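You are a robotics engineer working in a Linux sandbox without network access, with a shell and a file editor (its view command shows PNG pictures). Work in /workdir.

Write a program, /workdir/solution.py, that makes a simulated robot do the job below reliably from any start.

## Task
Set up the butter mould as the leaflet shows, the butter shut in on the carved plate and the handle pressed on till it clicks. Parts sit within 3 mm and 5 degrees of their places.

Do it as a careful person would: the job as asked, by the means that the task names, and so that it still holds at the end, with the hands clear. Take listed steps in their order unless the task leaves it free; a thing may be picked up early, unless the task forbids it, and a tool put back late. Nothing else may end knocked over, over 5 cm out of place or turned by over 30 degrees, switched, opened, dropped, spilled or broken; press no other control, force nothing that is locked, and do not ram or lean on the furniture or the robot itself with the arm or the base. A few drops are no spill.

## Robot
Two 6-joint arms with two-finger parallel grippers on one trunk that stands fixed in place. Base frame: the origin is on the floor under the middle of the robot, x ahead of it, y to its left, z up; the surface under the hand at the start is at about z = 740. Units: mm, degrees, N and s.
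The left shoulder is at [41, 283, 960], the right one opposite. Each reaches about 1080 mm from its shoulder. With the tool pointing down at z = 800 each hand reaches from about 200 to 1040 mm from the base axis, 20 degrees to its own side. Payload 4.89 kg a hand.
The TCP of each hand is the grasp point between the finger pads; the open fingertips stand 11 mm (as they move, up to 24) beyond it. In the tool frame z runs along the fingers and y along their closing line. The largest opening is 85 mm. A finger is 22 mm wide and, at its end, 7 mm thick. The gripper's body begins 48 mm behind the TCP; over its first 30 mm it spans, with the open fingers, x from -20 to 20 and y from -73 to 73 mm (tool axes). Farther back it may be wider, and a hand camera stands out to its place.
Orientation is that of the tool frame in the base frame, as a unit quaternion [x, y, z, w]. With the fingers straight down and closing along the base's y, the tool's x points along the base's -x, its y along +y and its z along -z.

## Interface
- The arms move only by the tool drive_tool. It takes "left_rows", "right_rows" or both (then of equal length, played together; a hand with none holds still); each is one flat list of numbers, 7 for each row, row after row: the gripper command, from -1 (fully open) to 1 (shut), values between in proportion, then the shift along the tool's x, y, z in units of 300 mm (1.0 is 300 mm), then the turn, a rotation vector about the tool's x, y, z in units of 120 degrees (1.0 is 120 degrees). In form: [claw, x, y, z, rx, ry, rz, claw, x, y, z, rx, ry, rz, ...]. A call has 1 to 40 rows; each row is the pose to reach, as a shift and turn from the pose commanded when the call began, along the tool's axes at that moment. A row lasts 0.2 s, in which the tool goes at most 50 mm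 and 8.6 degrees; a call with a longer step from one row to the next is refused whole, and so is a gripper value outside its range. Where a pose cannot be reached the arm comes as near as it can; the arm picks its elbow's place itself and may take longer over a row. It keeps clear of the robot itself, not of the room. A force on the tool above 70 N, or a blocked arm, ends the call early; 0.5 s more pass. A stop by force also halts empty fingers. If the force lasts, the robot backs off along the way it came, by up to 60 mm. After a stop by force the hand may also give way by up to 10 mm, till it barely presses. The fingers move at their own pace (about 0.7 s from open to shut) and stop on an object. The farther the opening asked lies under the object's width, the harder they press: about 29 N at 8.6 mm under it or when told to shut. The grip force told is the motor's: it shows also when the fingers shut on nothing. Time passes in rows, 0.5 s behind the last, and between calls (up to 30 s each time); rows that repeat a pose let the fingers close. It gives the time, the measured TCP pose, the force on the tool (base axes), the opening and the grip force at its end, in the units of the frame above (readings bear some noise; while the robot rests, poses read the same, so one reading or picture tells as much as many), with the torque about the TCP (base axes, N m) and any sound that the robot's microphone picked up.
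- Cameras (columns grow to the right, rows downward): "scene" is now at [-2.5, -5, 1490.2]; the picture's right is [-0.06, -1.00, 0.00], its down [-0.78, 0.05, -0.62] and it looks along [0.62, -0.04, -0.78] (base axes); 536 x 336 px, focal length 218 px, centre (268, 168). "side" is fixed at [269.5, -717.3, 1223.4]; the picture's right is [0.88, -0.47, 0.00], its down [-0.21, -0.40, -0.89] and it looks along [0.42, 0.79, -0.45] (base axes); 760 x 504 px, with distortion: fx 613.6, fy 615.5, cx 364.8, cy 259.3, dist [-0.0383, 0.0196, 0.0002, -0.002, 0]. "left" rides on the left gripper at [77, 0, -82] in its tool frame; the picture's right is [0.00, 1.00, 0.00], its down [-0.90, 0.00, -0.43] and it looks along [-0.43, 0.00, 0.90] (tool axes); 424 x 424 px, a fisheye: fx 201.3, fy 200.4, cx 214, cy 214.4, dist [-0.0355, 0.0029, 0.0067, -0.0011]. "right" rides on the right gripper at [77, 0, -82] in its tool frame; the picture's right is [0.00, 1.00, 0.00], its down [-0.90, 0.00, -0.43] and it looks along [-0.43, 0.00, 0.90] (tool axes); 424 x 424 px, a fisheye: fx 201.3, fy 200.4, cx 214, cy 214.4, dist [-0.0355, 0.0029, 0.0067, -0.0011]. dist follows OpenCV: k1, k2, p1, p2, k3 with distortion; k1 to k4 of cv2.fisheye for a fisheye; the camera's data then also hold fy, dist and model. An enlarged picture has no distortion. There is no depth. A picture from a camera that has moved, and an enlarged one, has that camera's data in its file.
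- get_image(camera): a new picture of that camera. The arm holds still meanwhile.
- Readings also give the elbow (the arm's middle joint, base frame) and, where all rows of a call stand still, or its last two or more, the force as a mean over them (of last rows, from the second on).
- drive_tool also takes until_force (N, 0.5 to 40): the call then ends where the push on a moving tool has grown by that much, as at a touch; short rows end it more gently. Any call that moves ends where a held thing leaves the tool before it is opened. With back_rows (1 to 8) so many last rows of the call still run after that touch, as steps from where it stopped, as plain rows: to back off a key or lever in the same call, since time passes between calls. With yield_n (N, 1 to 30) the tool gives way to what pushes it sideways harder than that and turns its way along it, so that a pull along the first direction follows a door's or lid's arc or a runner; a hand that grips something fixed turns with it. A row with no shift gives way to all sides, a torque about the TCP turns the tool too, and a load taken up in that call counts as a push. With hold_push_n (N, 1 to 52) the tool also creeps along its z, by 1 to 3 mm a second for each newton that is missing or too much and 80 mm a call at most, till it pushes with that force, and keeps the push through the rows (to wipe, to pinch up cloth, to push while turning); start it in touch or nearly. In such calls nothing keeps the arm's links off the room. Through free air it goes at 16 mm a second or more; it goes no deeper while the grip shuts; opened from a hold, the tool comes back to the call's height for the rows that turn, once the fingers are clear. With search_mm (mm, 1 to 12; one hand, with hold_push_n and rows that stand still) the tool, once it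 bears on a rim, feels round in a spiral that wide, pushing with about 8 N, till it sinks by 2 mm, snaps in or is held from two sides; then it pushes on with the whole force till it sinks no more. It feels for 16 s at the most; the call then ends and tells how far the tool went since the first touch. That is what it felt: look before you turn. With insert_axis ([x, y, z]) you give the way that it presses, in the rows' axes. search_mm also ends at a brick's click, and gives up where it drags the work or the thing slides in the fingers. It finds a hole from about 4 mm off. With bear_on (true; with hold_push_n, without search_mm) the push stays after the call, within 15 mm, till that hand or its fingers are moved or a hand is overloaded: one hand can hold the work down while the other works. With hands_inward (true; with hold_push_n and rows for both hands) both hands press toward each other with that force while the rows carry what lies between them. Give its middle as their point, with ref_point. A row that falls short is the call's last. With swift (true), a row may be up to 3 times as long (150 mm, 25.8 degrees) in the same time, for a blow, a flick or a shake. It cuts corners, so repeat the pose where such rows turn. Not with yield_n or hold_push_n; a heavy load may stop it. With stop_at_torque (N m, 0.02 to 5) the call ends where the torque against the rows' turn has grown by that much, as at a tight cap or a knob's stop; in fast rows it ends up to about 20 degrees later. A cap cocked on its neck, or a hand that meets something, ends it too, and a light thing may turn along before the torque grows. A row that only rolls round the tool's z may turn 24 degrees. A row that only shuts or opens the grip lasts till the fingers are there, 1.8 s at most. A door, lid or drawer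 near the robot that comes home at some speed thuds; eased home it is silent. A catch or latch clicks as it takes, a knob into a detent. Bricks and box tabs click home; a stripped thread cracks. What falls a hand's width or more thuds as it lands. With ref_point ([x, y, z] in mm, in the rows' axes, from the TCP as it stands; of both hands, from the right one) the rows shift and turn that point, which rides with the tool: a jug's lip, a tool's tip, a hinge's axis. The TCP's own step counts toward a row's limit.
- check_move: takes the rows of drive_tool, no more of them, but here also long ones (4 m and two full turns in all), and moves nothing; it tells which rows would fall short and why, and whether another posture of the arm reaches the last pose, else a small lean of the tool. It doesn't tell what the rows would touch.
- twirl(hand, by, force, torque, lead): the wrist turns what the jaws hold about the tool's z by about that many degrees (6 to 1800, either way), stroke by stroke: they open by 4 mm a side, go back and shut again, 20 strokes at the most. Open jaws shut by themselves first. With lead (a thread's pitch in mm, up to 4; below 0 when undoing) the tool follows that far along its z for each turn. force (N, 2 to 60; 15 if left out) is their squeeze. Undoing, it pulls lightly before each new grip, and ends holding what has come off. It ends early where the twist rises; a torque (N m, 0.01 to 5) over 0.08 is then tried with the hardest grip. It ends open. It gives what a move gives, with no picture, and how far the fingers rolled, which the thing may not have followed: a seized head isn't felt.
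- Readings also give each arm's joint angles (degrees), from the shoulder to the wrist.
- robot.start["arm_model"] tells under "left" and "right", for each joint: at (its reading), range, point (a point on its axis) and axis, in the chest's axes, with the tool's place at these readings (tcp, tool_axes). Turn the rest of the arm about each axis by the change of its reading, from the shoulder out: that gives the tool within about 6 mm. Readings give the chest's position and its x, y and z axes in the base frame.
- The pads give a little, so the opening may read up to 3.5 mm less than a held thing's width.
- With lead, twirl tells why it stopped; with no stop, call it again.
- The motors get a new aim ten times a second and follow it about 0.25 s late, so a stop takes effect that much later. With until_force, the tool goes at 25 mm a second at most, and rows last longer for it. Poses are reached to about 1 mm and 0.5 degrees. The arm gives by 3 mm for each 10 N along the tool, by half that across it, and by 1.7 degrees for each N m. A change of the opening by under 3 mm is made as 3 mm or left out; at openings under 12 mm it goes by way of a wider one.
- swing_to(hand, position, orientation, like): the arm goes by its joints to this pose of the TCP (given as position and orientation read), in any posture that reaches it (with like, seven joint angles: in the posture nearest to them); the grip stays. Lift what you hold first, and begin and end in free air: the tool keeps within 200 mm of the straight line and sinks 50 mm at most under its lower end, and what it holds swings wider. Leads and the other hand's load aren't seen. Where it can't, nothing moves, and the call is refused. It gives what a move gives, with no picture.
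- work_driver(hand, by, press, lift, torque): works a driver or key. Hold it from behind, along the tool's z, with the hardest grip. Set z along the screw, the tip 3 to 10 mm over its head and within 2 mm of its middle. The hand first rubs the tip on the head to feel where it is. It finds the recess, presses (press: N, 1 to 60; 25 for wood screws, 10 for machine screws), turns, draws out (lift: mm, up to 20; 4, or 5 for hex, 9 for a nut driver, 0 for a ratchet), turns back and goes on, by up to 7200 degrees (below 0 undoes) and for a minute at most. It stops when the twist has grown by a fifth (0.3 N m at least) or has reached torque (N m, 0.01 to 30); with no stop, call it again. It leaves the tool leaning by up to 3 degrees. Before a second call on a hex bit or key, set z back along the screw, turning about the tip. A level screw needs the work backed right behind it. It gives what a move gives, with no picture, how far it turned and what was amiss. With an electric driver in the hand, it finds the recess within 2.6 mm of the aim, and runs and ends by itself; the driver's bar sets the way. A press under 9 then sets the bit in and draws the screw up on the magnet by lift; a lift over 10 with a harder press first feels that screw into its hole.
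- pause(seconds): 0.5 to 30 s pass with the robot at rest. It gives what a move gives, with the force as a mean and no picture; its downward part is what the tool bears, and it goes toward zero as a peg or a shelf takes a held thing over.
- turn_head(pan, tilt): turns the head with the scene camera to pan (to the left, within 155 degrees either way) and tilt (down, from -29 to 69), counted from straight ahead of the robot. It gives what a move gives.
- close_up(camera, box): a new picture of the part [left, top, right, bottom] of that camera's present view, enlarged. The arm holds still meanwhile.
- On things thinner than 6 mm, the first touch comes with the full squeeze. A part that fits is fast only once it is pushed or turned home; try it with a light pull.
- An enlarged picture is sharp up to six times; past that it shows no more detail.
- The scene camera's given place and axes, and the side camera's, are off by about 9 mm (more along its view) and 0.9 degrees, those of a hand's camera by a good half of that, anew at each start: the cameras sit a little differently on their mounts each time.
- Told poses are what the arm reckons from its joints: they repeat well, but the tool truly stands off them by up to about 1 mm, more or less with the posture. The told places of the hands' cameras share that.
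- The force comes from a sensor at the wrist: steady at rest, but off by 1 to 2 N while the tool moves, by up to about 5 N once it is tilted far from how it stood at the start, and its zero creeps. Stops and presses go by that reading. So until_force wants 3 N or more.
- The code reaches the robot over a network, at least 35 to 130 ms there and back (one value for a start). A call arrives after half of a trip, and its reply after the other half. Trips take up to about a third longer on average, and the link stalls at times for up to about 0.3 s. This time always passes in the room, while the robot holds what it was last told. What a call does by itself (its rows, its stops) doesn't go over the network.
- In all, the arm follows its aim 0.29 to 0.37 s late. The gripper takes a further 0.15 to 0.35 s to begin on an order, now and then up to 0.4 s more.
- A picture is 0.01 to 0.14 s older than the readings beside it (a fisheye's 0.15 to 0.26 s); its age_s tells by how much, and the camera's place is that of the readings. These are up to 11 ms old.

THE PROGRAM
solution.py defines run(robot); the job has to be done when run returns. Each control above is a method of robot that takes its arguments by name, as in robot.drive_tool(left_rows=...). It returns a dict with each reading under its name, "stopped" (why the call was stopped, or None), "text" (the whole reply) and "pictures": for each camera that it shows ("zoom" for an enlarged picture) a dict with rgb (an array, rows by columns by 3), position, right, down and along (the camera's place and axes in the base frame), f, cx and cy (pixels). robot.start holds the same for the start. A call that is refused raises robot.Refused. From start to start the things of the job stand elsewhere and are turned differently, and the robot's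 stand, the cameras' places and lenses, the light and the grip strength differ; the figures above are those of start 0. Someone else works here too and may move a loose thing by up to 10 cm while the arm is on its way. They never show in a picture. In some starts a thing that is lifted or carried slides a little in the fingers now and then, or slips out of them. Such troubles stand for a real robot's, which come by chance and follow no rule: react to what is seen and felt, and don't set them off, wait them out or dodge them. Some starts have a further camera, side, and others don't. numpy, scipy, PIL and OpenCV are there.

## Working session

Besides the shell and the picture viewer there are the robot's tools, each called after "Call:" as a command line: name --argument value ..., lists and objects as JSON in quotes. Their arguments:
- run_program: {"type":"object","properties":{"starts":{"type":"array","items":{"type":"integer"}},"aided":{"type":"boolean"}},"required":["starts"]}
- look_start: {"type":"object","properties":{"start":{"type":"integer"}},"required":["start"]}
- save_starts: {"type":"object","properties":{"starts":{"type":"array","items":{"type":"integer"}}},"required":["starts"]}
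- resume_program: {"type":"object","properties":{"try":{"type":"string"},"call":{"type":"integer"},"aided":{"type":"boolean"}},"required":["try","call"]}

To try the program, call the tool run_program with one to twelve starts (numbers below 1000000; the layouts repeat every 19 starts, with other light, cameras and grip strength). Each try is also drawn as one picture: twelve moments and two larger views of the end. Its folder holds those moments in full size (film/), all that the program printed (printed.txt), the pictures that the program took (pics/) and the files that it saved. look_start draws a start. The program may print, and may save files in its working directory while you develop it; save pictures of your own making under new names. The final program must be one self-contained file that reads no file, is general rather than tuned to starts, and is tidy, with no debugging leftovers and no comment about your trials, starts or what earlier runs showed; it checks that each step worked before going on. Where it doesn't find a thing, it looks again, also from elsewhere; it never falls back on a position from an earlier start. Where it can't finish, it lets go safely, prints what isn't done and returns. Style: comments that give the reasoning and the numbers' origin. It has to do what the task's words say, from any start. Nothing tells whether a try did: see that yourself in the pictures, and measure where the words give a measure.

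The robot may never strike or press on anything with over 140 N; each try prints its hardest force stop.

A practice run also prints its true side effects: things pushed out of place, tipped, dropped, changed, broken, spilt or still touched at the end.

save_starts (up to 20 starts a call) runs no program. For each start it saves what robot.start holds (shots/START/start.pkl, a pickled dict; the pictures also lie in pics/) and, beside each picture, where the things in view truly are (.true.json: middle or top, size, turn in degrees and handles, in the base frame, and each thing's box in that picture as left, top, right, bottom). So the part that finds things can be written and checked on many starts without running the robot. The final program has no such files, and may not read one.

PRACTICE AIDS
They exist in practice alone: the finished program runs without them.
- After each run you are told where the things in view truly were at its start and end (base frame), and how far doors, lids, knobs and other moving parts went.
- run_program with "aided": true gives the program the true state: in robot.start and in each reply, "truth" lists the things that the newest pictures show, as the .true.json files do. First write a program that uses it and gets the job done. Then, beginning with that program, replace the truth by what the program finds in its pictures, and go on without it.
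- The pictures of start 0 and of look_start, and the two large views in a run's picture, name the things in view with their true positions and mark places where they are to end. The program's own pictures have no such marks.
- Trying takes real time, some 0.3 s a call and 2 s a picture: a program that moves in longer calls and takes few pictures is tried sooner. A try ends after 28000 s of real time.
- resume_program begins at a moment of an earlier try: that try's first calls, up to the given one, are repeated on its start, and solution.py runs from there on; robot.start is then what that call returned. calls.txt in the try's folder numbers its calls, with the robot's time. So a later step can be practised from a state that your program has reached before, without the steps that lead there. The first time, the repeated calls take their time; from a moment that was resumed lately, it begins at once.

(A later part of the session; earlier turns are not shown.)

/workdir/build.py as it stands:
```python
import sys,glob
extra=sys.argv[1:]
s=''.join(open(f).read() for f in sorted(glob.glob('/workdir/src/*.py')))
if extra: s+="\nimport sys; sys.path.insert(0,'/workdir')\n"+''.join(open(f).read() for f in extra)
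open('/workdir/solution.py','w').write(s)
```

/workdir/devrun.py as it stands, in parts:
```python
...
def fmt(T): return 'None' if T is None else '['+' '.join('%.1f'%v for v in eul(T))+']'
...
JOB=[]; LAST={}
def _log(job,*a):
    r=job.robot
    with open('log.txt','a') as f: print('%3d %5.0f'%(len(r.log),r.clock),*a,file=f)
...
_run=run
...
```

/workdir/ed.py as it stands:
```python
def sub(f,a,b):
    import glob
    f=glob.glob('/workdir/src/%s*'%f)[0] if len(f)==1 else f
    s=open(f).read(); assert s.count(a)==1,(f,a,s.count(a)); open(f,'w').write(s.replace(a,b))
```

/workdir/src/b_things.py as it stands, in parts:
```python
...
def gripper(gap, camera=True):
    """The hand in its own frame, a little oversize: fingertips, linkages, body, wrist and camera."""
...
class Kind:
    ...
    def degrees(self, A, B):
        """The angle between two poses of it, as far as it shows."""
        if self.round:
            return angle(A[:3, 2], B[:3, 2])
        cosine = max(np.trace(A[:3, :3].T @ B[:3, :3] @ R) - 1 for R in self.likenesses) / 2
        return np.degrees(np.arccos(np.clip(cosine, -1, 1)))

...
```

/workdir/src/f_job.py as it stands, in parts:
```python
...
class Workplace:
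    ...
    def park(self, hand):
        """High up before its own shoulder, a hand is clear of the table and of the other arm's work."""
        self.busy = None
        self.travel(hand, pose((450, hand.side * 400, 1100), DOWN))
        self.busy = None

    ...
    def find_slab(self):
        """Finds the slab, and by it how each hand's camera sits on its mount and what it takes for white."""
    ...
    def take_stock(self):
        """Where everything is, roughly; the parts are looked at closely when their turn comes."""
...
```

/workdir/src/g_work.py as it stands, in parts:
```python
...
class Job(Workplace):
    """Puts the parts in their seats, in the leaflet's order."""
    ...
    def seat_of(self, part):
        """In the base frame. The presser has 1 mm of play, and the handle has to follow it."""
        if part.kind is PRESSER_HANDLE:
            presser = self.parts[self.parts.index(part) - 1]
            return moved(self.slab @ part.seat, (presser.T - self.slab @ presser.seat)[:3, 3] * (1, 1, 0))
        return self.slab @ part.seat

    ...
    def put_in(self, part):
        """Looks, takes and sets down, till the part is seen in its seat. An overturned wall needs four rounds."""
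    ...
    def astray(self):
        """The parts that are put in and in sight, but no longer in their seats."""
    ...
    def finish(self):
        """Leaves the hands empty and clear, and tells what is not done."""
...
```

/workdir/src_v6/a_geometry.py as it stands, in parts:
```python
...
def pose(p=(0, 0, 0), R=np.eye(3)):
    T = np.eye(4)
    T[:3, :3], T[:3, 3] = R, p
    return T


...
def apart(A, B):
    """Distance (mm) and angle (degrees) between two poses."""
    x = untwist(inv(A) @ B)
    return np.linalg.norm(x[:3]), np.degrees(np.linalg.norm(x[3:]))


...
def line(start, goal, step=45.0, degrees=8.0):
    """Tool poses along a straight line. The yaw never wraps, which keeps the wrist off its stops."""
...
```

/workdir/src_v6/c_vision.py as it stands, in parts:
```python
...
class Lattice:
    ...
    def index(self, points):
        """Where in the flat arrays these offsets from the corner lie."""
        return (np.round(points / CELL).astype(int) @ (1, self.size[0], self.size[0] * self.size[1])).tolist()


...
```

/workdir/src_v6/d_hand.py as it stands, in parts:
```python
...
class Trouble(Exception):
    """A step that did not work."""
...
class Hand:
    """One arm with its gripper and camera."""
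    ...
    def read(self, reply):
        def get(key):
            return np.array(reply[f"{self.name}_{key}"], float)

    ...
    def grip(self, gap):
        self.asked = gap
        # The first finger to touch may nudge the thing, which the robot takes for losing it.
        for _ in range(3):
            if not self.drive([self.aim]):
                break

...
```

```bash
cd /workdir && cat calls.py; python3 calls.py 034_start24 186 196; python3 calls.py 034_start24 213 226;  grep -n "butter\|plan" runs/034_start62/log.txt | cut -c1-200 | tail -14;  python3 calls.py 034_start62 186 200
```

```text
# calls.py run first last
exec(open('load.py').read())
r=rec(sys.argv[1])
for i in range(int(sys.argv[2]),int(sys.argv[3])+1):
    name,kw,rep=r['log'][i-1]
    hs=[h for h in('left','right') if h+'_rows' in kw or kw.get('camera')==h] or ['left','right']
    if name in('drive_tool','pause'):
        for h in hs:
            T=pose(rep[h+'_position'],Rotation.from_quat(rep[h+'_orientation']).as_matrix()); l,y=lean_and_yaw(T[:3,:3])
            print(i,name,'%.1f'%rep['clock'],h,len(kw.get(h+'_rows',[]))//7,{k:v for k,v in kw.items() if 'rows' not in k},T[:3,3],np.degrees(l[:2]),round(y),'F',rep[h+'_force'],'T',rep[h+'_torque'],rep[h+'_finger_gap'],rep[h+'_finger_force'],rep['stopped'] or '')
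    else: print(i,name)
186 check_move
187 drive_tool 361.7 right 22 {} [ 939.  -132.6  894.9] [ 2.01 -8.62] -69 F [0.2, 0.0, -0.2] T [0.02, 0.02, 0.01] 78.4 0.1 
188 drive_tool 364.2 right 9 {} [ 937.7 -132.1  829.8] [ 0.04 -9.49] -90 F [0.6, 0.1, 0.1] T [-0.02, 0.09, 0.0] 78.4 0.0 
189 close_up
190 drive_tool 367.6 right 13 {'until_force': 8} [ 945.  -132.6  780.2] [ 0.04 -9.49] -90 F [0.6, 0.5, 0.4] T [-0.09, 0.1, -0.01] 78.4 0.0 
191 drive_tool 369.1 right 1 {} [ 945.  -132.6  780.3] [ 0.52 -9.33] -91 F [0.6, 0.5, -0.2] T [-0.07, 0.08, -0.01] 56.4 0.1 
192 drive_tool 370.1 right 1 {} [ 945.2 -132.6  780.6] [ 0.36 -9.5 ] -91 F [1.1, 0.0, 1.1] T [-0.01, 0.01, -0.01] 52.1 1.2 
193 drive_tool 372.0 right 6 {} [ 945.8 -132.6  809.8] [ 0.52 -9.33] -91 F [0.3, 0.3, -0.2] T [-0.04, 0.04, -0.01] 51.1 0.0 
194 drive_tool 373.3 right 1 {} [ 945.8 -132.6  809.8] [ 0.52 -9.33] -91 F [0.0, 0.4, -0.2] T [-0.05, 0.0, -0.01] 65.1 0.0 
195 drive_tool 374.7 right 4 {} [ 937.3 -133.5  859.6] [ 0.52 -9.33] -91 F [0.7, 0.5, -0.4] T [-0.06, 0.09, -0.01] 65.1 0.2 
196 drive_tool 380.5 right 25 {} [ 451.  -400.4 1101. ] [0.   0.23] 0 F [-0.2, -0.2, -0.5] T [0.02, -0.05, 0.0] 65.1 0.0 
213 drive_tool 430.5 right 22 {} [ 940.3 -134.1  893.2] [ 2.27 -7.17] -70 F [-0.2, -0.2, -0.3] T [0.02, -0.03, 0.0] 78.4 0.1 
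214 drive_tool 433.0 right 9 {} [ 939.1 -133.5  829.2] [ 0.07 -7.62] -91 F [0.9, 0.0, 0.0] T [-0.01, 0.11, 0.02] 78.4 0.0 
215 close_up
216 drive_tool 436.4 right 13 {'until_force': 8} [ 945.7 -132.8  778.1] [ 0.23 -8.12] -91 F [0.3, 0.3, 0.2] T [-0.05, 0.05, 0.0] 78.4 0.0 
217 drive_tool 437.9 right 1 {} [ 945.7 -132.8  778.2] [ 0.23 -8.12] -91 F [0.2, 0.1, 0.5] T [-0.02, 0.04, 0.01] 56.4 0.1 
218 drive_tool 439.2 right 1 {} [ 946.1 -132.8  778.5] [ 0.23 -8.12] -91 F [-0.2, 0.3, 0.6] T [-0.06, -0.01, 0.01] 52.1 1.8 
219 drive_tool 441.0 right 6 {} [ 946.1 -133.1  808. ] [ 0.23 -8.12] -91 F [0.6, 0.7, -0.8] T [-0.1, 0.09, -0.02] 52.1 1.8 
220 close_up
221 drive_tool 448.2 right 28 {} [ 534.3 -133.   804.6] [8.78 2.79] 2 F [0.0, -0.3, -1.6] T [0.03, 0.0, 0.01] 52.1 1.2 
222 close_up
223 drive_tool 451.1 right 9 {'until_force': 4} [ 534.2 -132.1  782.5] [8.94 0.56] 1 F [-0.8, -0.4, -0.9] T [0.04, -0.11, -0.02] 52.1 1.3 
224 drive_tool 452.4 right 1 {} [ 534.2 -132.   782.5] [8.94 0.56] 1 F [-0.2, -0.4, 0.0] T [0.05, -0.05, -0.01] 66.0 0.0 
225 drive_tool 453.9 right 4 {} [ 533.9 -140.3  832.5] [8.94 0.56] 1 F [0.2, -0.1, 0.1] T [0.01, 0.03, -0.01] 66.0 0.0 
226 drive_tool 457.7 right 16 {} [521.  -71.9 980.9] [-14.31  -3.96] -75 F [0.3, 0.0, -0.4] T [-0.01, 0.04, -0.01] 84.9 0.1 
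5: 41    92 plan right seat=True up=[0. 0. 1.] roll=0 w=46 open=70 lean=2 yaw=-85 held=[-0.0 0.0 23.6 180.0 0.0 0.0] cpu 4
18: 69   142 plan left seat=True up=[0. 0. 1.] roll=0 w=10 open=34 lean=1 yaw=90 held=[0.0 0.0 35.9 180.0 0.0 180.0] cpu 2
31: 96   187 plan left seat=True up=[0. 0. 1.] roll=0 w=10 open=34 lean=0 yaw=90 held=[0.0 0.0 35.9 180.0 0.0 180.0] cpu 0
44:123   230 plan left seat=True up=[0. 0. 1.] roll=0 w=10 open=34 lean=1 yaw=90 held=[0.0 0.0 29.9 180.0 0.0 180.0] cpu 1
57:150   273 plan left seat=True up=[0. 0. 1.] roll=0 w=10 open=34 lean=0 yaw=90 held=[0.0 0.0 29.9 180.0 0.0 180.0] cpu 0
71:183   330 inspect butter True [948.4 -132.1 764.7 28.0 0.0 89.2] {'sup': 1.0, 'col': 0.96, 'rgb': '0.06 0.10 -0.47 -0.34 -0.06 0.11'} cpu 1
72:184   330 plan right seat=False up=[-0.    0.47  0.88] roll=0 w=54 open=78 lean=9 yaw=-91 held=[0.0 0.0 16.0 -143.0 -0.0 0.0] cpu 4
77:203   374 search butter[535.2 -137.6 756.5 -179.6 -0.2 -0.1] cpu 4
78:209   392 inspect butter True [535.3 -137.5 757.2 180.0 -0.1 -0.1] {'sup': 1.0, 'col': 0.92, 'rgb': '0.07 0.10 -0.52 -0.38 -0.06 0.09'} cpu 0
79:210   392 plan right seat=True up=[-0. -0. -1.] roll=0 w=45 open=69 lean=0 yaw=-0 held=[-0.0 -0.0 23.7 0.0 0.0 -180.0] cpu 1
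89:236   435 search butter[739.2 99.1 805.2 2.0 0.4 -89.6] cpu 9
91:236   435 inspect butter True seat[0.3 -4.5 -1.2 2.0 0.4 -179.4] {'sup': 0.96} cpu 10
95:248   470 plan right seat=True up=[0. 0. 1.] roll=0 w=46 open=70 lean=1 yaw=74 held=[0.0 0.0 11.6 180.0 0.0 180.0] cpu 1
108:276   512 plan left seat=True up=[0. 0. 1.] roll=0 w=38 open=62 lean=6 yaw=-1 held=[0.0 0.0 16.5 180.0 6.0 0.0] cpu 1
186 drive_tool 342.3 right 9 {} [ 938.3 -131.9  830.1] [-0.15 -9.16] -91 F [0.8, -0.7, 0.0] T [0.12, 0.1, 0.03] 78.4 0.0 
187 close_up
188 drive_tool 345.7 right 13 {'until_force': 8} [ 945.5 -131.8  780.3] [-0.15 -9.16] -91 F [0.3, -0.7, 0.0] T [0.11, 0.03, 0.03] 78.0 0.0 
189 drive_tool 347.1 right 1 {} [ 945.5 -131.8  780.4] [-0.15 -9.16] -91 F [0.4, -0.7, -0.2] T [0.1, 0.04, 0.03] 56.0 0.0 
190 drive_tool 348.4 right 1 {} [ 945.6 -131.8  780.6] [-0.15 -9.16] -91 F [0.5, -0.5, 0.1] T [0.06, 0.0, 0.04] 52.0 2.1 
191 drive_tool 350.2 right 6 {} [ 945.6 -131.6  810. ] [-0.15 -9.16] -91 F [0.3, -0.5, -2.0] T [0.08, 0.03, 0.03] 52.0 2.6 
192 close_up
193 drive_tool 357.0 right 28 {} [ 533.3 -134.8  807.4] [10.21  2.09] 0 F [-0.2, -0.6, -1.4] T [0.06, -0.02, -0.01] 52.0 1.7 
194 close_up
195 drive_tool 359.9 right 9 {'until_force': 4} [ 533.6 -133.8  785.2] [9.76 1.58] 0 F [-0.4, -0.3, -1.5] T [0.04, -0.03, 0.01] 52.0 2.4 
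196 drive_tool 361.2 right 1 {} [ 533.6 -133.8  785.3] [9.76 1.58] 0 F [-0.3, -0.4, -0.4] T [0.06, -0.03, 0.0] 65.6 0.1 
197 drive_tool 362.6 right 4 {} [ 534.4 -142.7  835.3] [9.76 1.58] 0 F [-0.2, -0.7, -0.5] T [0.1, -0.02, 0.0] 65.6 0.0 
198 drive_tool 366.5 right 16 {} [518.8 -72.6 986.4] [-14.21  -4.16] -75 F [0.8, -0.7, -0.3] T [0.05, 0.06, -0.02] 85.2 0.1 
199 close_up
200 drive_tool 370.2 right 15 {} [ 473.5 -129.9  986.5] [ -0.16 -15.06] 0 F [1.0, -0.8, 0.0] T [0.13, 0.11, 0.04] 85.2 0.1 
```

```bash
cd /workdir && cat > /tmp/e.py <<'EOF'
from ed import sub
sub('b','(37, 54, 0), (-37, 54, 0)','(37, 53, 0), (-37, 53, 0)')
sub('e','gripper(span + 2), G, -0.5','gripper(span + 3), G, -0.5')
sub('g','''        The butter's rounded edges are less exact, but once it is down the walls keep it within 2.8 mm."""
        seat = self.slab @ part.seat
        x, y, z = (part.T - seat)[:3, 3]
        return (np.hypot(x, y) < 3 + 1.5 * part.kind.soft and -3 < z < 3 + higher
                and part.kind.degrees(part.T, seat) < 5)''','''        Between the walls the butter's rounded edges show poorly, but that far down it can only lie on the plate."""
        seat, (mm, degrees) = self.slab @ part.seat, (7, 12) if part.kind.soft else (3, 5)
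        x, y, z = (part.T - seat)[:3, 3]
        return np.hypot(x, y) < mm and -mm < z < mm + higher and part.kind.degrees(part.T, seat) < degrees''')
sub('g','''                    part.done = True
                    return
''','''                    part.T, part.done = self.seat_of(part) if part.kind.soft else part.T, True
                    return
''')
EOF
python3 /tmp/e.py; grep -n "TROUBLE" -B2 -A6 runs/034_start6/log.txt | cut -c1-200 | head -40;  grep -n "TROUBLE" -B1 -A7 runs/034_start51/log.txt | cut -c1-200 | head -40; grep -h "slipped" runs/0*/log.txt | cut -c1-80
```

```text
33-102   194 pick_up gap 9.9 30.0 N cpu 1
34-   [103] stopped in row 9 (left hand): the held thing left the tool
35:103   197 insert TROUBLE the long side slipped out of the fingers {'col': 0.8, 'sup': 0.9, 'rgb': '0.18 0.32 -0.39 -0.33 -1.93 -0.22'}
36-105   200 recover  cpu 0
37-112   214 search long side[594.4 148.6 785.1 -0.1 -0.0 -89.5] cpu 10
38-119   238 inspect long side True [594.3 148.9 785.4 0.0 -0.1 -89.5] {'sup': 0.98, 'col': 0.99, 'rgb': '0.17 0.20 -0.36 -0.31 -0.35 -0.14'} cpu 0
39-120   238 plan left seat=True up=[0. 0. 1.] roll=0 w=10 open=34 lean=0 yaw=-89 held=[0.0 0.0 35.9 180.0 0.0 180.0] cpu 0
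40-127   252 sight_load held [0.6 -0.0 35.8 179.6 0.1 -179.9] [594.0 148.8 814.9 -0.7 0.1 -89.5] {'col': 0.84, 'sup': 0.91, 'rgb': '0.19 0.25 -0.36 -0.31 -1.44 -0.35'} F -1.2 sq 30.6 cpu 0
41-127   252 pick_up gap 9.9 30.6 N cpu 1
--
54-154   292 pick_up gap 9.9 30.1 N cpu 1
55-   [155] heard: thud | stopped in row 5 (left hand): the held thing left the tool
56:155   295 insert TROUBLE the short end slipped out of the fingers {'col': 0.84, 'sup': 0.92, 'rgb': '0.37 0.42 -0.47 -0.38 -2.08 -0.70'}
57-157   298 recover  cpu 0
58-164   311 search short end[769.9 249.7 779.2 -0.2 0.5 90.0] cpu 7
59-170   332 inspect short end True [769.8 250.0 779.7 -0.1 0.3 89.9] {'sup': 0.98, 'col': 1.0, 'rgb': '0.36 0.42 -0.51 -0.39 -0.93 -0.64'} cpu 1
60-171   332 plan left seat=True up=[0. 0. 1.] roll=0 w=10 open=34 lean=0 yaw=90 held=[0.0 0.0 29.9 180.0 0.0 180.0] cpu 0
61-177   341 sight_load held [-0.6 -0.0 30.2 179.2 0.5 180.0] [769.0 249.9 809.0 -1.0 0.0 89.8] {'col': 0.88, 'sup': 0.91, 'rgb': '0.37 0.42 -0.48 -0.40 -1.97 -0.61'} F -0.6 sq 29.4 cpu 0
62-177   341 pick_up gap 9.9 29.4 N cpu 1
--
99-258   472 sight_slab [0.4 0.2 -0.1 -0.0 0.0 0.0] {'sup': 0.94} cpu 0
100-258   472 inspect butter True seat[-0.1 -4.6 -0.5 178.1 0.8 0.5] {'sup': 0.94} cpu 8
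101:258   472 plan TROUBLE there is no way to take the butter {'sup': 0.94}
102-260   497 recover  cpu 0
103-266   510 search butter[687.0 49.4 804.8 -179.5 -0.5 90.2] cpu 8
104-266   510 sight_slab [0.4 -0.1 0.1 -0.0 0.0 0.0] {'sup': 0.9} cpu 0
105-266   510 inspect butter True seat[-0.3 -1.6 -0.3 -179.5 -0.5 0.4] {'sup': 0.9} cpu 8
106-268   521 sight_slab [-0.1 -0.2 -0.3 0.0 0.0 0.0] {'sup': 1.0} cpu 0
107-272   529 square_up right cpu 0
103-   [256] heard: thud | stopped in row 8 (right hand): the held thing left the tool
104:256   470 insert TROUBLE the handle slipped out of the fingers {'col': 0.88, 'sup': 0.98, 'rgb': '0.33 0.50 -0.64 -0.32 -1.92 -0.72'}
105-258   473 recover  cpu 0
106-264   485 search handle[646.4 -132.4 761.4 179.8 -0.0 49.3] cpu 3
107-271   503 inspect handle True [646.7 -131.9 762.2 -180.0 0.2 25.2] {'sup': 0.99, 'col': 0.81, 'rgb': '0.34 0.55 -0.74 -0.34 -1.97 -0.69'} cpu 0
108-272   503 plan right seat=False up=[-0.97  0.    0.24] roll=0 w=26 open=50 lean=42 yaw=-5 held=[9.0 0.0 27.7 0.0 -42.0 -180.0] cpu 1
109-278   516 sight_load held [12.8 0.5 32.3 0.1 -44.5 -180.0] [646.4 -131.6 786.0 -179.9 2.6 -5.1] {'col': 1.0, 'sup': 0.88, 'rgb': '0.37 0.44 -0.55 -0.35 -1.29 -0.96'} F -2.3 sq 29.7 cpu 0
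110-278   516 pick_up gap 25.8 29.7 N cpu 0
111-280   522 sight_load held [13.2 0.6 31.1 -0.0 -46.1 -180.0] [585.4 -139.4 781.7 -0.4 74.4 119.7] {'col': 0.88, 'sup': 0.84, 'rgb': '0.29 0.41 -0.48 -0.24 -1.09 -0.62'} F 2.4 sq 29.8 cpu 0
--
117-   [295] heard: thud, thud | stopped in row 6 (right hand): the held thing left the tool
118:295   552 insert TROUBLE the handle slipped out of the fingers {'col': 0.99, 'sup': 0.98, 'rgb': '0.36 0.43 -0.58 -0.38 -1.43 -0.81'}
119-297   555 recover  cpu 0
120-304   570 search handle[441.0 17.6 765.7 1.2 1.8 -63.7] cpu 6
121-311   590 search handle[435.2 16.2 762.4 179.9 0.2 56.5] cpu 2
122-311   590 inspect handle True [435.2 16.2 762.4 -179.9 0.2 102.5] {'sup': 0.95, 'col': 0.79, 'rgb': '0.35 0.56 -0.73 -0.41 -2.10 -0.64'} cpu 3
123-312   590 plan right seat=False up=[-0.97  0.    0.24] roll=0 w=26 open=50 lean=42 yaw=13 held=[9.0 0.0 27.7 0.0 -42.0 -180.0] cpu 1
124-318   605 sight_load held [8.2 0.3 30.4 0.2 -48.9 -180.0] [437.1 16.6 790.1 -179.9 7.0 12.2] {'col': 0.97, 'sup': 0.98, 'rgb': '0.31 0.38 -0.47 -0.32 -1.08 -0.80'} F -1.7 sq 29.3 cpu 0
125-318   605 pick_up gap 25.8 29.3 N cpu 1
193   367 insert TROUBLE the butter slipped out of the fingers {'col': 1.0, 'sup
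214   414 pick_up TROUBLE the butter slipped out of the fingers {'sup': 1.0, 'co
222   414 insert TROUBLE the presser slipped out of the fingers {'col': 0.9, 'su
242   460 pick_up TROUBLE the presser slipped out of the fingers {'sup': 0.98, '
 75   157 insert TROUBLE the long side slipped out of the fingers {'col': 0.78, 
 45   103 pick_up TROUBLE the carved plate slipped out of the fingers {'sup': 1.
199   381 pick_up TROUBLE the butter slipped out of the fingers {'sup': 1.0, 'co
229   459 pick_up TROUBLE the butter slipped out of the fingers {'sup': 1.0, 'co
257   528 pick_up TROUBLE the butter slipped out of the fingers {'sup': 1.0, 'co
285   592 pick_up TROUBLE the butter slipped out of the fingers {'sup': 1.0, 'co
 48   108 insert TROUBLE the carved plate slipped out of the fingers {'col': 0.6
 92   213 pick_up TROUBLE the carved plate slipped out of the fingers {'sup': 1.
193   372 pick_up TROUBLE the butter slipped out of the fingers {'sup': 1.0, 'co
256   470 insert TROUBLE the handle slipped out of the fingers {'col': 0.88, 'su
295   552 insert TROUBLE the handle slipped out of the fingers {'col': 0.99, 'su
103   197 insert TROUBLE the long side slipped out of the fingers {'col': 0.8, '
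155   295 insert TROUBLE the short end slipped out of the fingers {'col': 0.84, 
```

```bash
cd /workdir && cat > exp9.py <<'EOF'
# forced slips: each listed part is dropped once somewhere on its way
LIMIT=14
DROP=globals().get('DROP',[1,2,3,4]); UPTO=globals().get('UPTO',5)
_drive=Hand.drive; ARMED={}; RNG=[]
def drive(self,poses,**options):
    part=self.load; j=JOB[0]
    if part and not options and j.parts.index(part) in DROP and self.robot.tag.endswith('insert') and ARMED.get(id(part),0)==0 and len(poses)>6:
        ARMED[id(part)]=1
        poses=(line(self.aim,poses[0])+poses[1:])[:-2]
        k=int(RNG[0].integers(0,max(1,len(poses)-1))); poses=poses[:k+3]
        n=next((i for i,T in enumerate(poses[:36]) if apart(self.aim,T)[1]>150),36)
        poses=poses[:n]; k=min(k,len(poses)-2)
        asked=self.asked; early=max(0,k-1)
        rows=self.rows(poses[:early]); self.asked=min(85,self.width+12); rows+=self.rows(poses[early:]+poses[-1:]*2)
        self.load=None; self.aim=poses[-1]; self.read(self.robot.drive_tool(**{self.name+'_rows':rows})); self.at_rest=False
        self.grip(asked); part.T=self.pose@self.held
        _log(j,'   FORCED DROP',part.kind.name,k,fmt(part.T))
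        raise Trouble(f"the {part.kind.name} slipped out of the fingers")
    return _drive(self,poses,**options)
Hand.drive=drive
def job(robot):
    j=Job(robot); RNG.append(np.random.default_rng(int(abs(robot.start['left_position'][0]*10+robot.start['right_position'][1]*10))))
    if UPTO>=8: return _run(robot)
    try:
        for h in j.hands: j.park(h)
        j.find_slab(); j.take_stock()
        for part in j.parts[:UPTO]: j.put_in(part)
        for wall in j.astray(): j.put_in(wall)
    except Trouble as t: print('Stopping',t)
    j.finish()
EOF
python3 build.py devrun.py exp9.py
```

```text
(no output)
```

Call:
run_program --starts '[70,71,72,73,74,76]'

```text
start 70: the program ran to its end; ended at 836 s after 403 calls; force stops 0; side effects: none; picture: runs/035_start70/film.png
truly, at the start (base frame, mm): carved plate middle [916.0, -208.0, 761.0], turned 125.0 degrees; long mould side middle [745.0, 200.0, 786.0], turned -90.0 degrees; short mould end middle [870.0, 200.0, 780.0], turned -90.0 degrees; long mould side middle [805.0, 200.0, 786.0], turned -90.0 degrees; short mould end middle [930.0, 200.0, 780.0], turned -90.0 degrees; cold butter pat middle [788.0, -168.0, 769.0], turned -152.0 degrees; mould presser middle [921.0, 22.0, 771.0], turned -109.0 degrees; presser handle middle [548.0, -165.0, 758.0], turned -104.0 degrees; grooved marble slab middle [785.0, 0.0, 765.0], turned -90.0 degrees
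truly, at the end (base frame, mm): carved plate middle [785.0, 0.0, 779.0], turned 90.0 degrees; long mould side middle [756.0, 0.0, 800.0], turned -90.0 degrees; short mould end middle [555.0, 220.0, 745.0], turned -180.0 degrees; long mould side middle [814.0, 0.0, 800.0], turned -90.0 degrees; short mould end middle [930.0, 200.0, 780.0], turned -90.0 degrees; cold butter pat middle [788.0, -168.0, 769.0], turned -152.0 degrees; mould presser middle [921.0, 22.0, 771.0], turned -109.0 degrees; presser handle middle [548.0, -165.0, 758.0], turned -104.0 degrees
Looking again, as the long side slipped out of the fingers.
Looking again, as the long side slipped out of the fingers.
Looking again, as the short end slipped out of the fingers.
Looking again, as the short end slipped out of the fingers.
Looking again, as the fingers did not close on the short end as they should.
Stopping the short end could not be put in its seat
Not done: the short end is not in its seat; the short end is not in its seat; the butter is not in its seat; the presser is not in its seat; the handle is not in its seat; the handle is not pressed on.

start 71: the program ran to its end; ended at 698 s after 324 calls; force stops 0; side effects: none; picture: runs/035_start71/film.png
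truly, at the start (base frame, mm): carved plate middle [559.0, -248.0, 751.0], turned -117.0 degrees; long mould side middle [645.0, 200.0, 786.0], turned -90.0 degrees; short mould end middle [770.0, 200.0, 780.0], turned -90.0 degrees; long mould side middle [705.0, 200.0, 786.0], turned -90.0 degrees; short mould end middle [830.0, 200.0, 780.0], turned -90.0 degrees; cold butter pat middle [713.0, -164.0, 769.0], turned 60.0 degrees; mould presser middle [802.0, 2.0, 771.0], turned 78.0 degrees; presser handle middle [957.0, -132.0, 761.0], turned 144.0 degrees; grooved marble slab middle [685.0, 0.0, 765.0], turned -90.0 degrees; butter board middle [735.0, 0.0, 752.0], turned -90.0 degrees
truly, at the end (base frame, mm): carved plate middle [685.0, -1.0, 779.0], turned -90.0 degrees; long mould side middle [656.0, 0.0, 800.0], turned -90.0 degrees; short mould end middle [685.0, -51.0, 806.0], turned 0.0 degrees; long mould side middle [714.0, 0.0, 800.0], turned 90.0 degrees; short mould end middle [686.0, 51.0, 806.0], turned -180.0 degrees; cold butter pat middle [713.0, -164.0, 769.0], turned 60.0 degrees; mould presser middle [802.0, 2.0, 771.0], turned 78.0 degrees; presser handle middle [957.0, -132.0, 761.0], turned 144.0 degrees
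Looking again, as the long side slipped out of the fingers.
Looking again, as the long side slipped out of the fingers.
Looking again, as the short end slipped out of the fingers.
Looking again, as the short end slipped out of the fingers.
Not done: the butter is not in its seat; the presser is not in its seat; the handle is not in its seat; the handle is not pressed on.

start 72: the program ran to its end; ended at 1089 s after 478 calls; force stops 0; side effects: none; picture: runs/035_start72/film.png
truly, at the start (base frame, mm): carved plate middle [507.0, -316.0, 761.0], turned 46.0 degrees; long mould side middle [545.0, 150.0, 786.0], turned -90.0 degrees; short mould end middle [670.0, 150.0, 780.0], turned -90.0 degrees; long mould side middle [605.0, 150.0, 786.0], turned -90.0 degrees; short mould end middle [730.0, 150.0, 780.0], turned -90.0 degrees; cold butter pat middle [617.0, -297.0, 769.0], turned 51.0 degrees; mould presser middle [553.0, -194.0, 771.0], turned -164.0 degrees; presser handle middle [763.0, -153.0, 773.0], turned -117.0 degrees; butter board middle [635.0, -50.0, 752.0], turned -90.0 degrees; grooved marble slab middle [585.0, -50.0, 765.0], turned -90.0 degrees; linen top drawer middle [784.0, -665.0, 754.0], slid to 0.0 (shut 0.0, open 230.0); butter mould leaflet middle [959.0, -104.0, 873.0], turned -84.0 degrees
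truly, at the end (base frame, mm): carved plate middle [585.0, -50.0, 779.0], turned 90.0 degrees; long mould side middle [556.0, -50.0, 800.0], turned -90.0 degrees; short mould end middle [586.0, -102.0, 806.0], turned 0.0 degrees; long mould side middle [614.0, -50.0, 800.0], turned 90.0 degrees; short mould end middle [585.0, 1.0, 806.0], turned 0.0 degrees; cold butter pat middle [617.0, -297.0, 769.0], turned 51.0 degrees; mould presser middle [553.0, -194.0, 771.0], turned -164.0 degrees; presser handle middle [763.0, -153.0, 773.0], turned -117.0 degrees
truly, parts that move: linen top drawer slides from 0 (shut) to 230 (open) mm: 0 at the start, 0 to 0 on the way, 0 at the end
Looking again, as the long side slipped out of the fingers.
Looking again, as the left hand could not get to its place.
Looking again, as the long side slipped out of the fingers.
Looking again, as the long side is no longer where it was.
Looking again, as the fingers did not close on the long side as they should.
Looking again, as the long side is no longer where it was.
Looking again, as the long side is no longer where it was.
Looking again, as the short end slipped out of the fingers.
Looking again, as the short end slipped out of the fingers.
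Not done: the butter is not in its seat; the presser is not in its seat; the handle is not in its seat; the handle is not pressed on.

start 73: the program ran to its end; ended at 680 s after 302 calls; force stops 0; side effects: none; picture: runs/035_start73/film.png
truly, at the start (base frame, mm): carved plate middle [977.0, -222.0, 761.0], turned 81.0 degrees; long mould side middle [745.0, 150.0, 786.0], turned -90.0 degrees; short mould end middle [870.0, 150.0, 780.0], turned -90.0 degrees; long mould side middle [805.0, 150.0, 786.0], turned -90.0 degrees; short mould end middle [930.0, 150.0, 780.0], turned -90.0 degrees; cold butter pat middle [856.0, -217.0, 769.0], turned -34.0 degrees; mould presser middle [728.0, -244.0, 771.0], turned 7.0 degrees; presser handle middle [828.0, -323.0, 773.0], turned 119.0 degrees; grooved marble slab middle [785.0, -50.0, 765.0], turned -90.0 degrees; butter board middle [835.0, -50.0, 752.0], turned -90.0 degrees
truly, at the end (base frame, mm): carved plate middle [785.0, -51.0, 779.0], turned 90.0 degrees; long mould side middle [756.0, -50.0, 800.0], turned -90.0 degrees; short mould end middle [891.0, 148.0, 769.0], turned -91.0 degrees; long mould side middle [814.0, -50.0, 800.0], turned 90.0 degrees; short mould end middle [930.0, 150.0, 780.0], turned -90.0 degrees; cold butter pat middle [856.0, -217.0, 769.0], turned -34.0 degrees; mould presser middle [728.0, -244.0, 771.0], turned 7.0 degrees; presser handle middle [828.0, -323.0, 773.0], turned 119.0 degrees; butter board middle [835.0, -50.0, 752.0], turned -90.0 degrees; grooved marble slab middle [785.0, -50.0, 765.0], turned -90.0 degrees; butter mould leaflet middle [1148.0, 7.0, 873.0], turned -94.0 degrees
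truly, parts that move: linen top drawer slides from 0 (shut) to 230 (open) mm: 0 at the start, 0 to 0 on the way, 0 at the end
Looking again, as the long side slipped out of the fingers.
Looking again, as the long side slipped out of the fingers.
Looking again, as the long side slipped out of the fingers.
Looking again, as the short end slipped out of the fingers.
Looking again, as there is no way to take the short end.
Looking again, as there is no way to take the short end.
Looking again, as there is no way to take the short end.
Looking again, as there is no way to take the short end.
Looking again, as there is no way to take the short end.
Looking again, as there is no way to take the short end.
Looking again, as there is no way to take the short end.
Looking again, as there is no way to take the short end.
Looking again, as there is no way to take the short end.
Looking again, as there is no way to take the short end.
ENOUGH

start 74: the program ran to its end; ended at 636 s after 292 calls; force stops 0; side effects: none; picture: runs/035_start74/film.png
truly, at the start (base frame, mm): carved plate middle [511.0, -186.0, 751.0], turned 114.0 degrees; long mould side middle [595.0, 150.0, 786.0], turned -90.0 degrees; short mould end middle [720.0, 150.0, 780.0], turned -90.0 degrees; long mould side middle [655.0, 150.0, 786.0], turned -90.0 degrees; short mould end middle [780.0, 150.0, 780.0], turned -90.0 degrees; cold butter pat middle [631.0, -193.0, 769.0], turned 178.0 degrees; mould presser middle [824.0, -166.0, 771.0], turned 12.0 degrees; presser handle middle [855.0, 73.0, 761.0], turned 174.0 degrees; tea towel middle [884.0, -550.0, 726.0], its own corners [[778.0, -464.0, 723.0], [777.0, -471.0, 724.0], [783.0, -471.0, 726.0], [788.0,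 -467.0, 727.0]], 28% lying open; grooved marble slab middle [635.0, -50.0, 765.0], turned -90.0 degrees; butter board middle [685.0, -50.0, 752.0], turned -90.0 degrees; linen top drawer middle [834.0, -665.0, 754.0], slid to 0.0 (shut 0.0, open 230.0)
truly, at the end (base frame, mm): carved plate middle [635.0, -50.0, 779.0], turned 90.0 degrees; long mould side middle [606.0, -50.0, 800.0], turned -90.0 degrees; short mould end middle [636.0, -101.0, 806.0], turned 0.0 degrees; long mould side middle [664.0, -50.0, 800.0], turned -90.0 degrees; short mould end middle [635.0, 1.0, 806.0], turned 180.0 degrees; cold butter pat middle [631.0, -193.0, 769.0], turned 178.0 degrees; mould presser middle [824.0, -166.0, 771.0], turned 12.0 degrees; presser handle middle [855.0, 73.0, 761.0], turned 174.0 degrees
truly, parts that move: linen top drawer slides from 0 (shut) to 230 (open) mm: 0 at the start, 0 to 0 on the way, 0 at the end
Looking again, as the long side slipped out of the fingers.
Looking again, as the long side slipped out of the fingers.
Looking again, as the short end slipped out of the fingers.
Looking again, as the short end slipped out of the fingers.
Not done: the butter is not in its seat; the presser is not in its seat; the handle is not in its seat; the handle is not pressed on.

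start 76: the program ran to its end; ended at 593 s after 288 calls; force stops 0; side effects: none; picture: runs/035_start76/film.png
truly, at the start (base frame, mm): carved plate middle [576.0, -236.0, 761.0], turned -107.0 degrees; long mould side middle [545.0, 150.0, 786.0], turned -90.0 degrees; short mould end middle [670.0, 150.0, 780.0], turned -90.0 degrees; long mould side middle [605.0, 150.0, 786.0], turned -90.0 degrees; short mould end middle [730.0, 150.0, 780.0], turned -90.0 degrees; cold butter pat middle [447.0, -267.0, 757.0], turned -90.0 degrees; mould presser middle [728.0, -9.0, 771.0], turned -129.0 degrees; presser handle middle [693.0, -252.0, 773.0], turned -82.0 degrees; grooved marble slab middle [585.0, -50.0, 765.0], turned -90.0 degrees; butter board middle [635.0, -50.0, 752.0], turned -90.0 degrees
truly, at the end (base frame, mm): carved plate middle [585.0, -50.0, 779.0], turned -90.0 degrees; long mould side middle [556.0, -50.0, 800.0], turned -90.0 degrees; short mould end middle [585.0, -102.0, 806.0], turned -180.0 degrees; long mould side middle [614.0, -50.0, 800.0], turned -90.0 degrees; short mould end middle [585.0, 1.0, 806.0], turned -180.0 degrees; cold butter pat middle [447.0, -267.0, 757.0], turned -90.0 degrees; mould presser middle [728.0, -9.0, 771.0], turned -129.0 degrees; presser handle middle [693.0, -252.0, 773.0], turned -82.0 degrees
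Looking again, as the long side slipped out of the fingers.
Looking again, as the long side slipped out of the fingers.
Looking again, as the short end slipped out of the fingers.
Looking again, as the short end slipped out of the fingers.
Not done: the butter is not in its seat; the presser is not in its seat; the handle is not in its seat; the handle is not pressed on.
```

```bash
cd /workdir; F='grep -v "sight_slab\|sight_load\|calibrate\|take_stock\|recover"'; for s in 70 73; do echo == $s; eval $F runs/035_start$s/log.txt | cut -c1-230 | sed -n '/FORCED DROP short/,$p' | head -48; done
```

```text
== 70
178   372    FORCED DROP short end 9 [806.7 12.5 885.3 0.4 -0.8 22.7]
178   372 insert TROUBLE the short end slipped out of the fingers {'col': 0.87, 'sup': 0.86, 'rgb': '0.38 0.44 -0.53 -0.44 -1.97 -0.73'}
187   390 search short end cpu 18
212   455 search short end[818.7 175.2 769.8 89.1 0.2 119.9] cpu 22
218   486 inspect short end True [819.0 175.5 769.8 90.5 0.1 120.2] {'sup': 0.92, 'col': 0.99, 'rgb': '0.34 0.42 -0.48 -0.30 -0.84 -0.61'} cpu 0
219   486 plan left seat=False up=[0. 1. 0.] roll=0 w=56 open=80 lean=0 yaw=-60 held=[0.0 0.0 17.6 -90.0 0.0 0.0] cpu 1
225   500 pick_up gap 56.0 38.4 N cpu 1
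230   510 set_down  cpu 1
234   517 inspect short end True [584.7 130.6 745.3 90.5 -0.1 179.9] {'sup': 0.97, 'col': 1.0, 'rgb': '0.36 0.41 -0.45 -0.35 -0.82 -0.58'} cpu 0
235   517 plan left seat=False up=[0. 1. 0.] roll=0 w=56 open=80 lean=6 yaw=-0 held=[0.0 0.0 19.6 -90.0 6.0 0.0] cpu 1
241   528 pick_up gap 56.0 39.2 N cpu 1
246   537 set_down  cpu 1
250   543 inspect short end True [584.6 130.2 745.5 90.7 -0.2 179.8] {'sup': 0.96, 'col': 1.0, 'rgb': '0.36 0.41 -0.45 -0.35 -0.77 -0.56'} cpu 0
251   543 plan left seat=False up=[0. 1. 0.] roll=0 w=56 open=80 lean=6 yaw=-0 held=[0.0 0.0 19.6 -90.0 6.0 0.0] cpu 1
   [256] stopped in row 6 (left hand): the held thing left the tool
256   555 pick_up TROUBLE the short end slipped out of the fingers {'sup': 0.99, 'col': 0.93, 'rgb': '0.31 0.39 -0.39 -0.25 -0.74 -0.57'}
264   569 search short end[587.5 125.2 745.0 90.3 -0.1 -175.8] cpu 7
271   591 inspect short end True [587.5 125.4 745.4 90.4 -0.1 -175.9] {'sup': 0.98, 'col': 1.0, 'rgb': '0.35 0.42 -0.48 -0.34 -0.84 -0.58'} cpu 1
272   591 plan left seat=False up=[0. 1. 0.] roll=0 w=56 open=80 lean=0 yaw=4 held=[0.0 0.0 17.6 -90.0 0.0 0.0] cpu 1
276   602 pick_up TROUBLE the fingers did not close on the short end as they should {'sup': 0.96, 'col': 0.98, 'rgb': '0.33 0.39 -0.44 -0.27 -0.74 -0.55'}
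282   611 search short end cpu 7
282   611 inspect short end False None {'sup': 0.0, 'col': 0.12, 'rgb': '0.15 0.19 -0.35 -0.29 -0.32 -0.14'} cpu 7
288   630 search short end[519.5 163.7 745.5 -90.5 0.3 5.2] cpu 10
294   654 inspect short end True [519.7 163.7 745.6 -90.4 0.1 5.4] {'sup': 0.96, 'col': 1.0, 'rgb': '0.36 0.43 -0.48 -0.35 -0.84 -0.64'} cpu 0
295   654 plan left seat=False up=[ 0. -1.  0.] roll=0 w=56 open=80 lean=0 yaw=5 held=[0.0 0.0 17.6 90.0 0.0 -180.0] cpu 1
301   666 pick_up gap 56.0 38.4 N cpu 1
306   675 set_down  cpu 0
310   681 inspect short end True [554.1 220.3 745.5 -90.7 0.2 0.1] {'sup': 0.97, 'col': 1.0, 'rgb': '0.36 0.41 -0.45 -0.34 -0.85 -0.65'} cpu 0
311   681 plan left seat=False up=[ 0. -1.  0.] roll=0 w=56 open=80 lean=1 yaw=0 held=[0.0 0.0 17.6 90.0 0.0 -180.0] cpu 1
317   693 pick_up gap 56.0 38.6 N cpu 1
322   702 set_down  cpu 1
326   708 inspect short end True [554.7 220.1 745.2 -90.8 0.2 0.0] {'sup': 0.98, 'col': 1.0, 'rgb': '0.36 0.41 -0.45 -0.35 -0.85 -0.65'} cpu 0
327   708 plan left seat=False up=[ 0. -1.  0.] roll=0 w=56 open=80 lean=6 yaw=0 held=[-0.0 -0.0 19.6 90.0 -6.0 -180.0] cpu 1
333   719 pick_up gap 56.0 38.5 N cpu 1
338   728 set_down  cpu 1
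342   734 inspect short end True [554.1 220.3 745.5 -90.9 0.2 -0.1] {'sup': 0.97, 'col': 1.0, 'rgb': '0.36 0.41 -0.45 -0.34 -0.81 -0.60'} cpu 0
343   734 plan left seat=False up=[ 0. -1.  0.] roll=0 w=56 open=80 lean=6 yaw=-0 held=[-0.0 -0.0 19.6 90.0 -6.0 -180.0] cpu 1
349   745 pick_up gap 56.0 38.3 N cpu 1
354   754 set_down  cpu 0
358   760 inspect short end True [554.9 219.9 745.4 -90.7 0.2 -0.3] {'sup': 0.97, 'col': 1.0, 'rgb': '0.36 0.42 -0.46 -0.34 -0.90 -0.65'} cpu 0
359   760 plan left seat=False up=[ 0. -1.  0.] roll=0 w=56 open=80 lean=6 yaw=-0 held=[-0.0 -0.0 19.6 90.0 -6.0 -180.0] cpu 1
365   772 pick_up gap 56.0 39.1 N cpu 1
370   781 set_down  cpu 1
374   787 inspect short end True [554.7 219.8 745.3 -90.8 0.1 0.1] {'sup': 0.98, 'col': 1.0, 'rgb': '0.36 0.42 -0.45 -0.34 -0.86 -0.62'} cpu 0
375   787 plan left seat=False up=[ 0. -1.  0.] roll=0 w=56 open=80 lean=6 yaw=0 held=[-0.0 -0.0 19.6 90.0 -6.0 -180.0] cpu 1
381   798 pick_up gap 56.0 38.7 N cpu 1
386   807 set_down  cpu 1
390   813 inspect short end True [554.8 219.9 745.2 -90.9 0.1 -0.0] {'sup': 0.98, 'col': 1.0, 'rgb': '0.36 0.42 -0.45 -0.34 -0.87 -0.57'} cpu 0
== 73
226   521    FORCED DROP short end 2 [864.4 122.2 884.1 12.5 -4.8 99.4]
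226   521 insert TROUBLE the short end slipped out of the fingers {'col': 0.66, 'sup': 1.0, 'rgb': '0.29 0.60 -0.79 -0.24 -1.63 -1.03'}
235   537 search short end[891.2 148.2 768.6 89.7 0.4 89.0] cpu 10
242   563 inspect short end True [891.2 148.7 769.3 90.0 0.1 89.1] {'sup': 0.97, 'col': 1.0, 'rgb': '0.35 0.43 -0.51 -0.31 -0.97 -0.64'} cpu 1
242   563 plan TROUBLE there is no way to take the short end {'sup': 0.97, 'col': 1.0, 'rgb': '0.35 0.43 -0.51 -0.31 -0.97 -0.64'}
248   576 inspect short end True [891.1 148.7 769.5 90.1 0.4 89.0] {'sup': 0.95, 'col': 1.0, 'rgb': '0.35 0.43 -0.53 -0.32 -0.98 -0.69'} cpu 0
248   576 plan TROUBLE there is no way to take the short end {'sup': 0.95, 'col': 1.0, 'rgb': '0.35 0.43 -0.53 -0.32 -0.98 -0.69'}
254   588 inspect short end True [891.2 148.6 769.5 90.5 0.1 89.1] {'sup': 0.96, 'col': 1.0, 'rgb': '0.34 0.43 -0.52 -0.32 -0.92 -0.59'} cpu 0
254   588 plan TROUBLE there is no way to take the short end {'sup': 0.96, 'col': 1.0, 'rgb': '0.34 0.43 -0.52 -0.32 -0.92 -0.59'}
260   600 inspect short end True [891.2 148.7 769.3 90.5 0.1 89.2] {'sup': 0.96, 'col': 1.0, 'rgb': '0.35 0.43 -0.53 -0.32 -0.97 -0.64'} cpu 0
260   600 plan TROUBLE there is no way to take the short end {'sup': 0.96, 'col': 1.0, 'rgb': '0.35 0.43 -0.53 -0.32 -0.97 -0.64'}
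266   612 inspect short end True [891.4 148.6 769.3 90.3 0.1 89.1] {'sup': 0.96, 'col': 1.0, 'rgb': '0.35 0.43 -0.54 -0.32 -1.03 -0.71'} cpu 0
266   612 plan TROUBLE there is no way to take the short end {'sup': 0.96, 'col': 1.0, 'rgb': '0.35 0.43 -0.54 -0.32 -1.03 -0.71'}
272   624 inspect short end True [891.4 148.6 769.6 90.5 0.1 89.2] {'sup': 0.96, 'col': 1.0, 'rgb': '0.35 0.43 -0.53 -0.32 -0.94 -0.64'} cpu 0
272   624 plan TROUBLE there is no way to take the short end {'sup': 0.96, 'col': 1.0, 'rgb': '0.35 0.43 -0.53 -0.32 -0.94 -0.64'}
278   635 inspect short end True [891.3 148.6 769.2 90.3 0.2 89.1] {'sup': 0.98, 'col': 1.0, 'rgb': '0.35 0.43 -0.53 -0.32 -1.01 -0.70'} cpu 0
278   635 plan TROUBLE there is no way to take the short end {'sup': 0.98, 'col': 1.0, 'rgb': '0.35 0.43 -0.53 -0.32 -1.01 -0.70'}
284   646 inspect short end True [891.3 148.7 769.6 90.2 0.2 89.1] {'sup': 0.96, 'col': 1.0, 'rgb': '0.35 0.43 -0.53 -0.32 -0.98 -0.66'} cpu 0
284   646 plan TROUBLE there is no way to take the short end {'sup': 0.96, 'col': 1.0, 'rgb': '0.35 0.43 -0.53 -0.32 -0.98 -0.66'}
290   657 inspect short end True [891.2 148.7 769.5 90.4 0.1 89.1] {'sup': 0.96, 'col': 1.0, 'rgb': '0.35 0.43 -0.53 -0.32 -0.94 -0.66'} cpu 0
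290   657 plan TROUBLE there is no way to take the short end {'sup': 0.96, 'col': 1.0, 'rgb': '0.35 0.43 -0.53 -0.32 -0.94 -0.66'}
296   668 inspect short end True [891.2 148.6 769.5 90.5 0.2 89.1] {'sup': 0.96, 'col': 1.0, 'rgb': '0.35 0.43 -0.53 -0.32 -0.92 -0.62'} cpu 0
296   668 plan TROUBLE there is no way to take the short end {'sup': 0.96, 'col': 1.0, 'rgb': '0.35 0.43 -0.53 -0.32 -0.92 -0.62'}
302   680 inspect short end True [891.2 148.5 769.7 90.6 0.3 89.1] {'sup': 0.95, 'col': 1.0, 'rgb': '0.34 0.43 -0.53 -0.32 -0.98 -0.65'} cpu 0
302   680 plan TROUBLE there is no way to take the short end {'sup': 0.95, 'col': 1.0, 'rgb': '0.34 0.43 -0.53 -0.32 -0.98 -0.65'}
```

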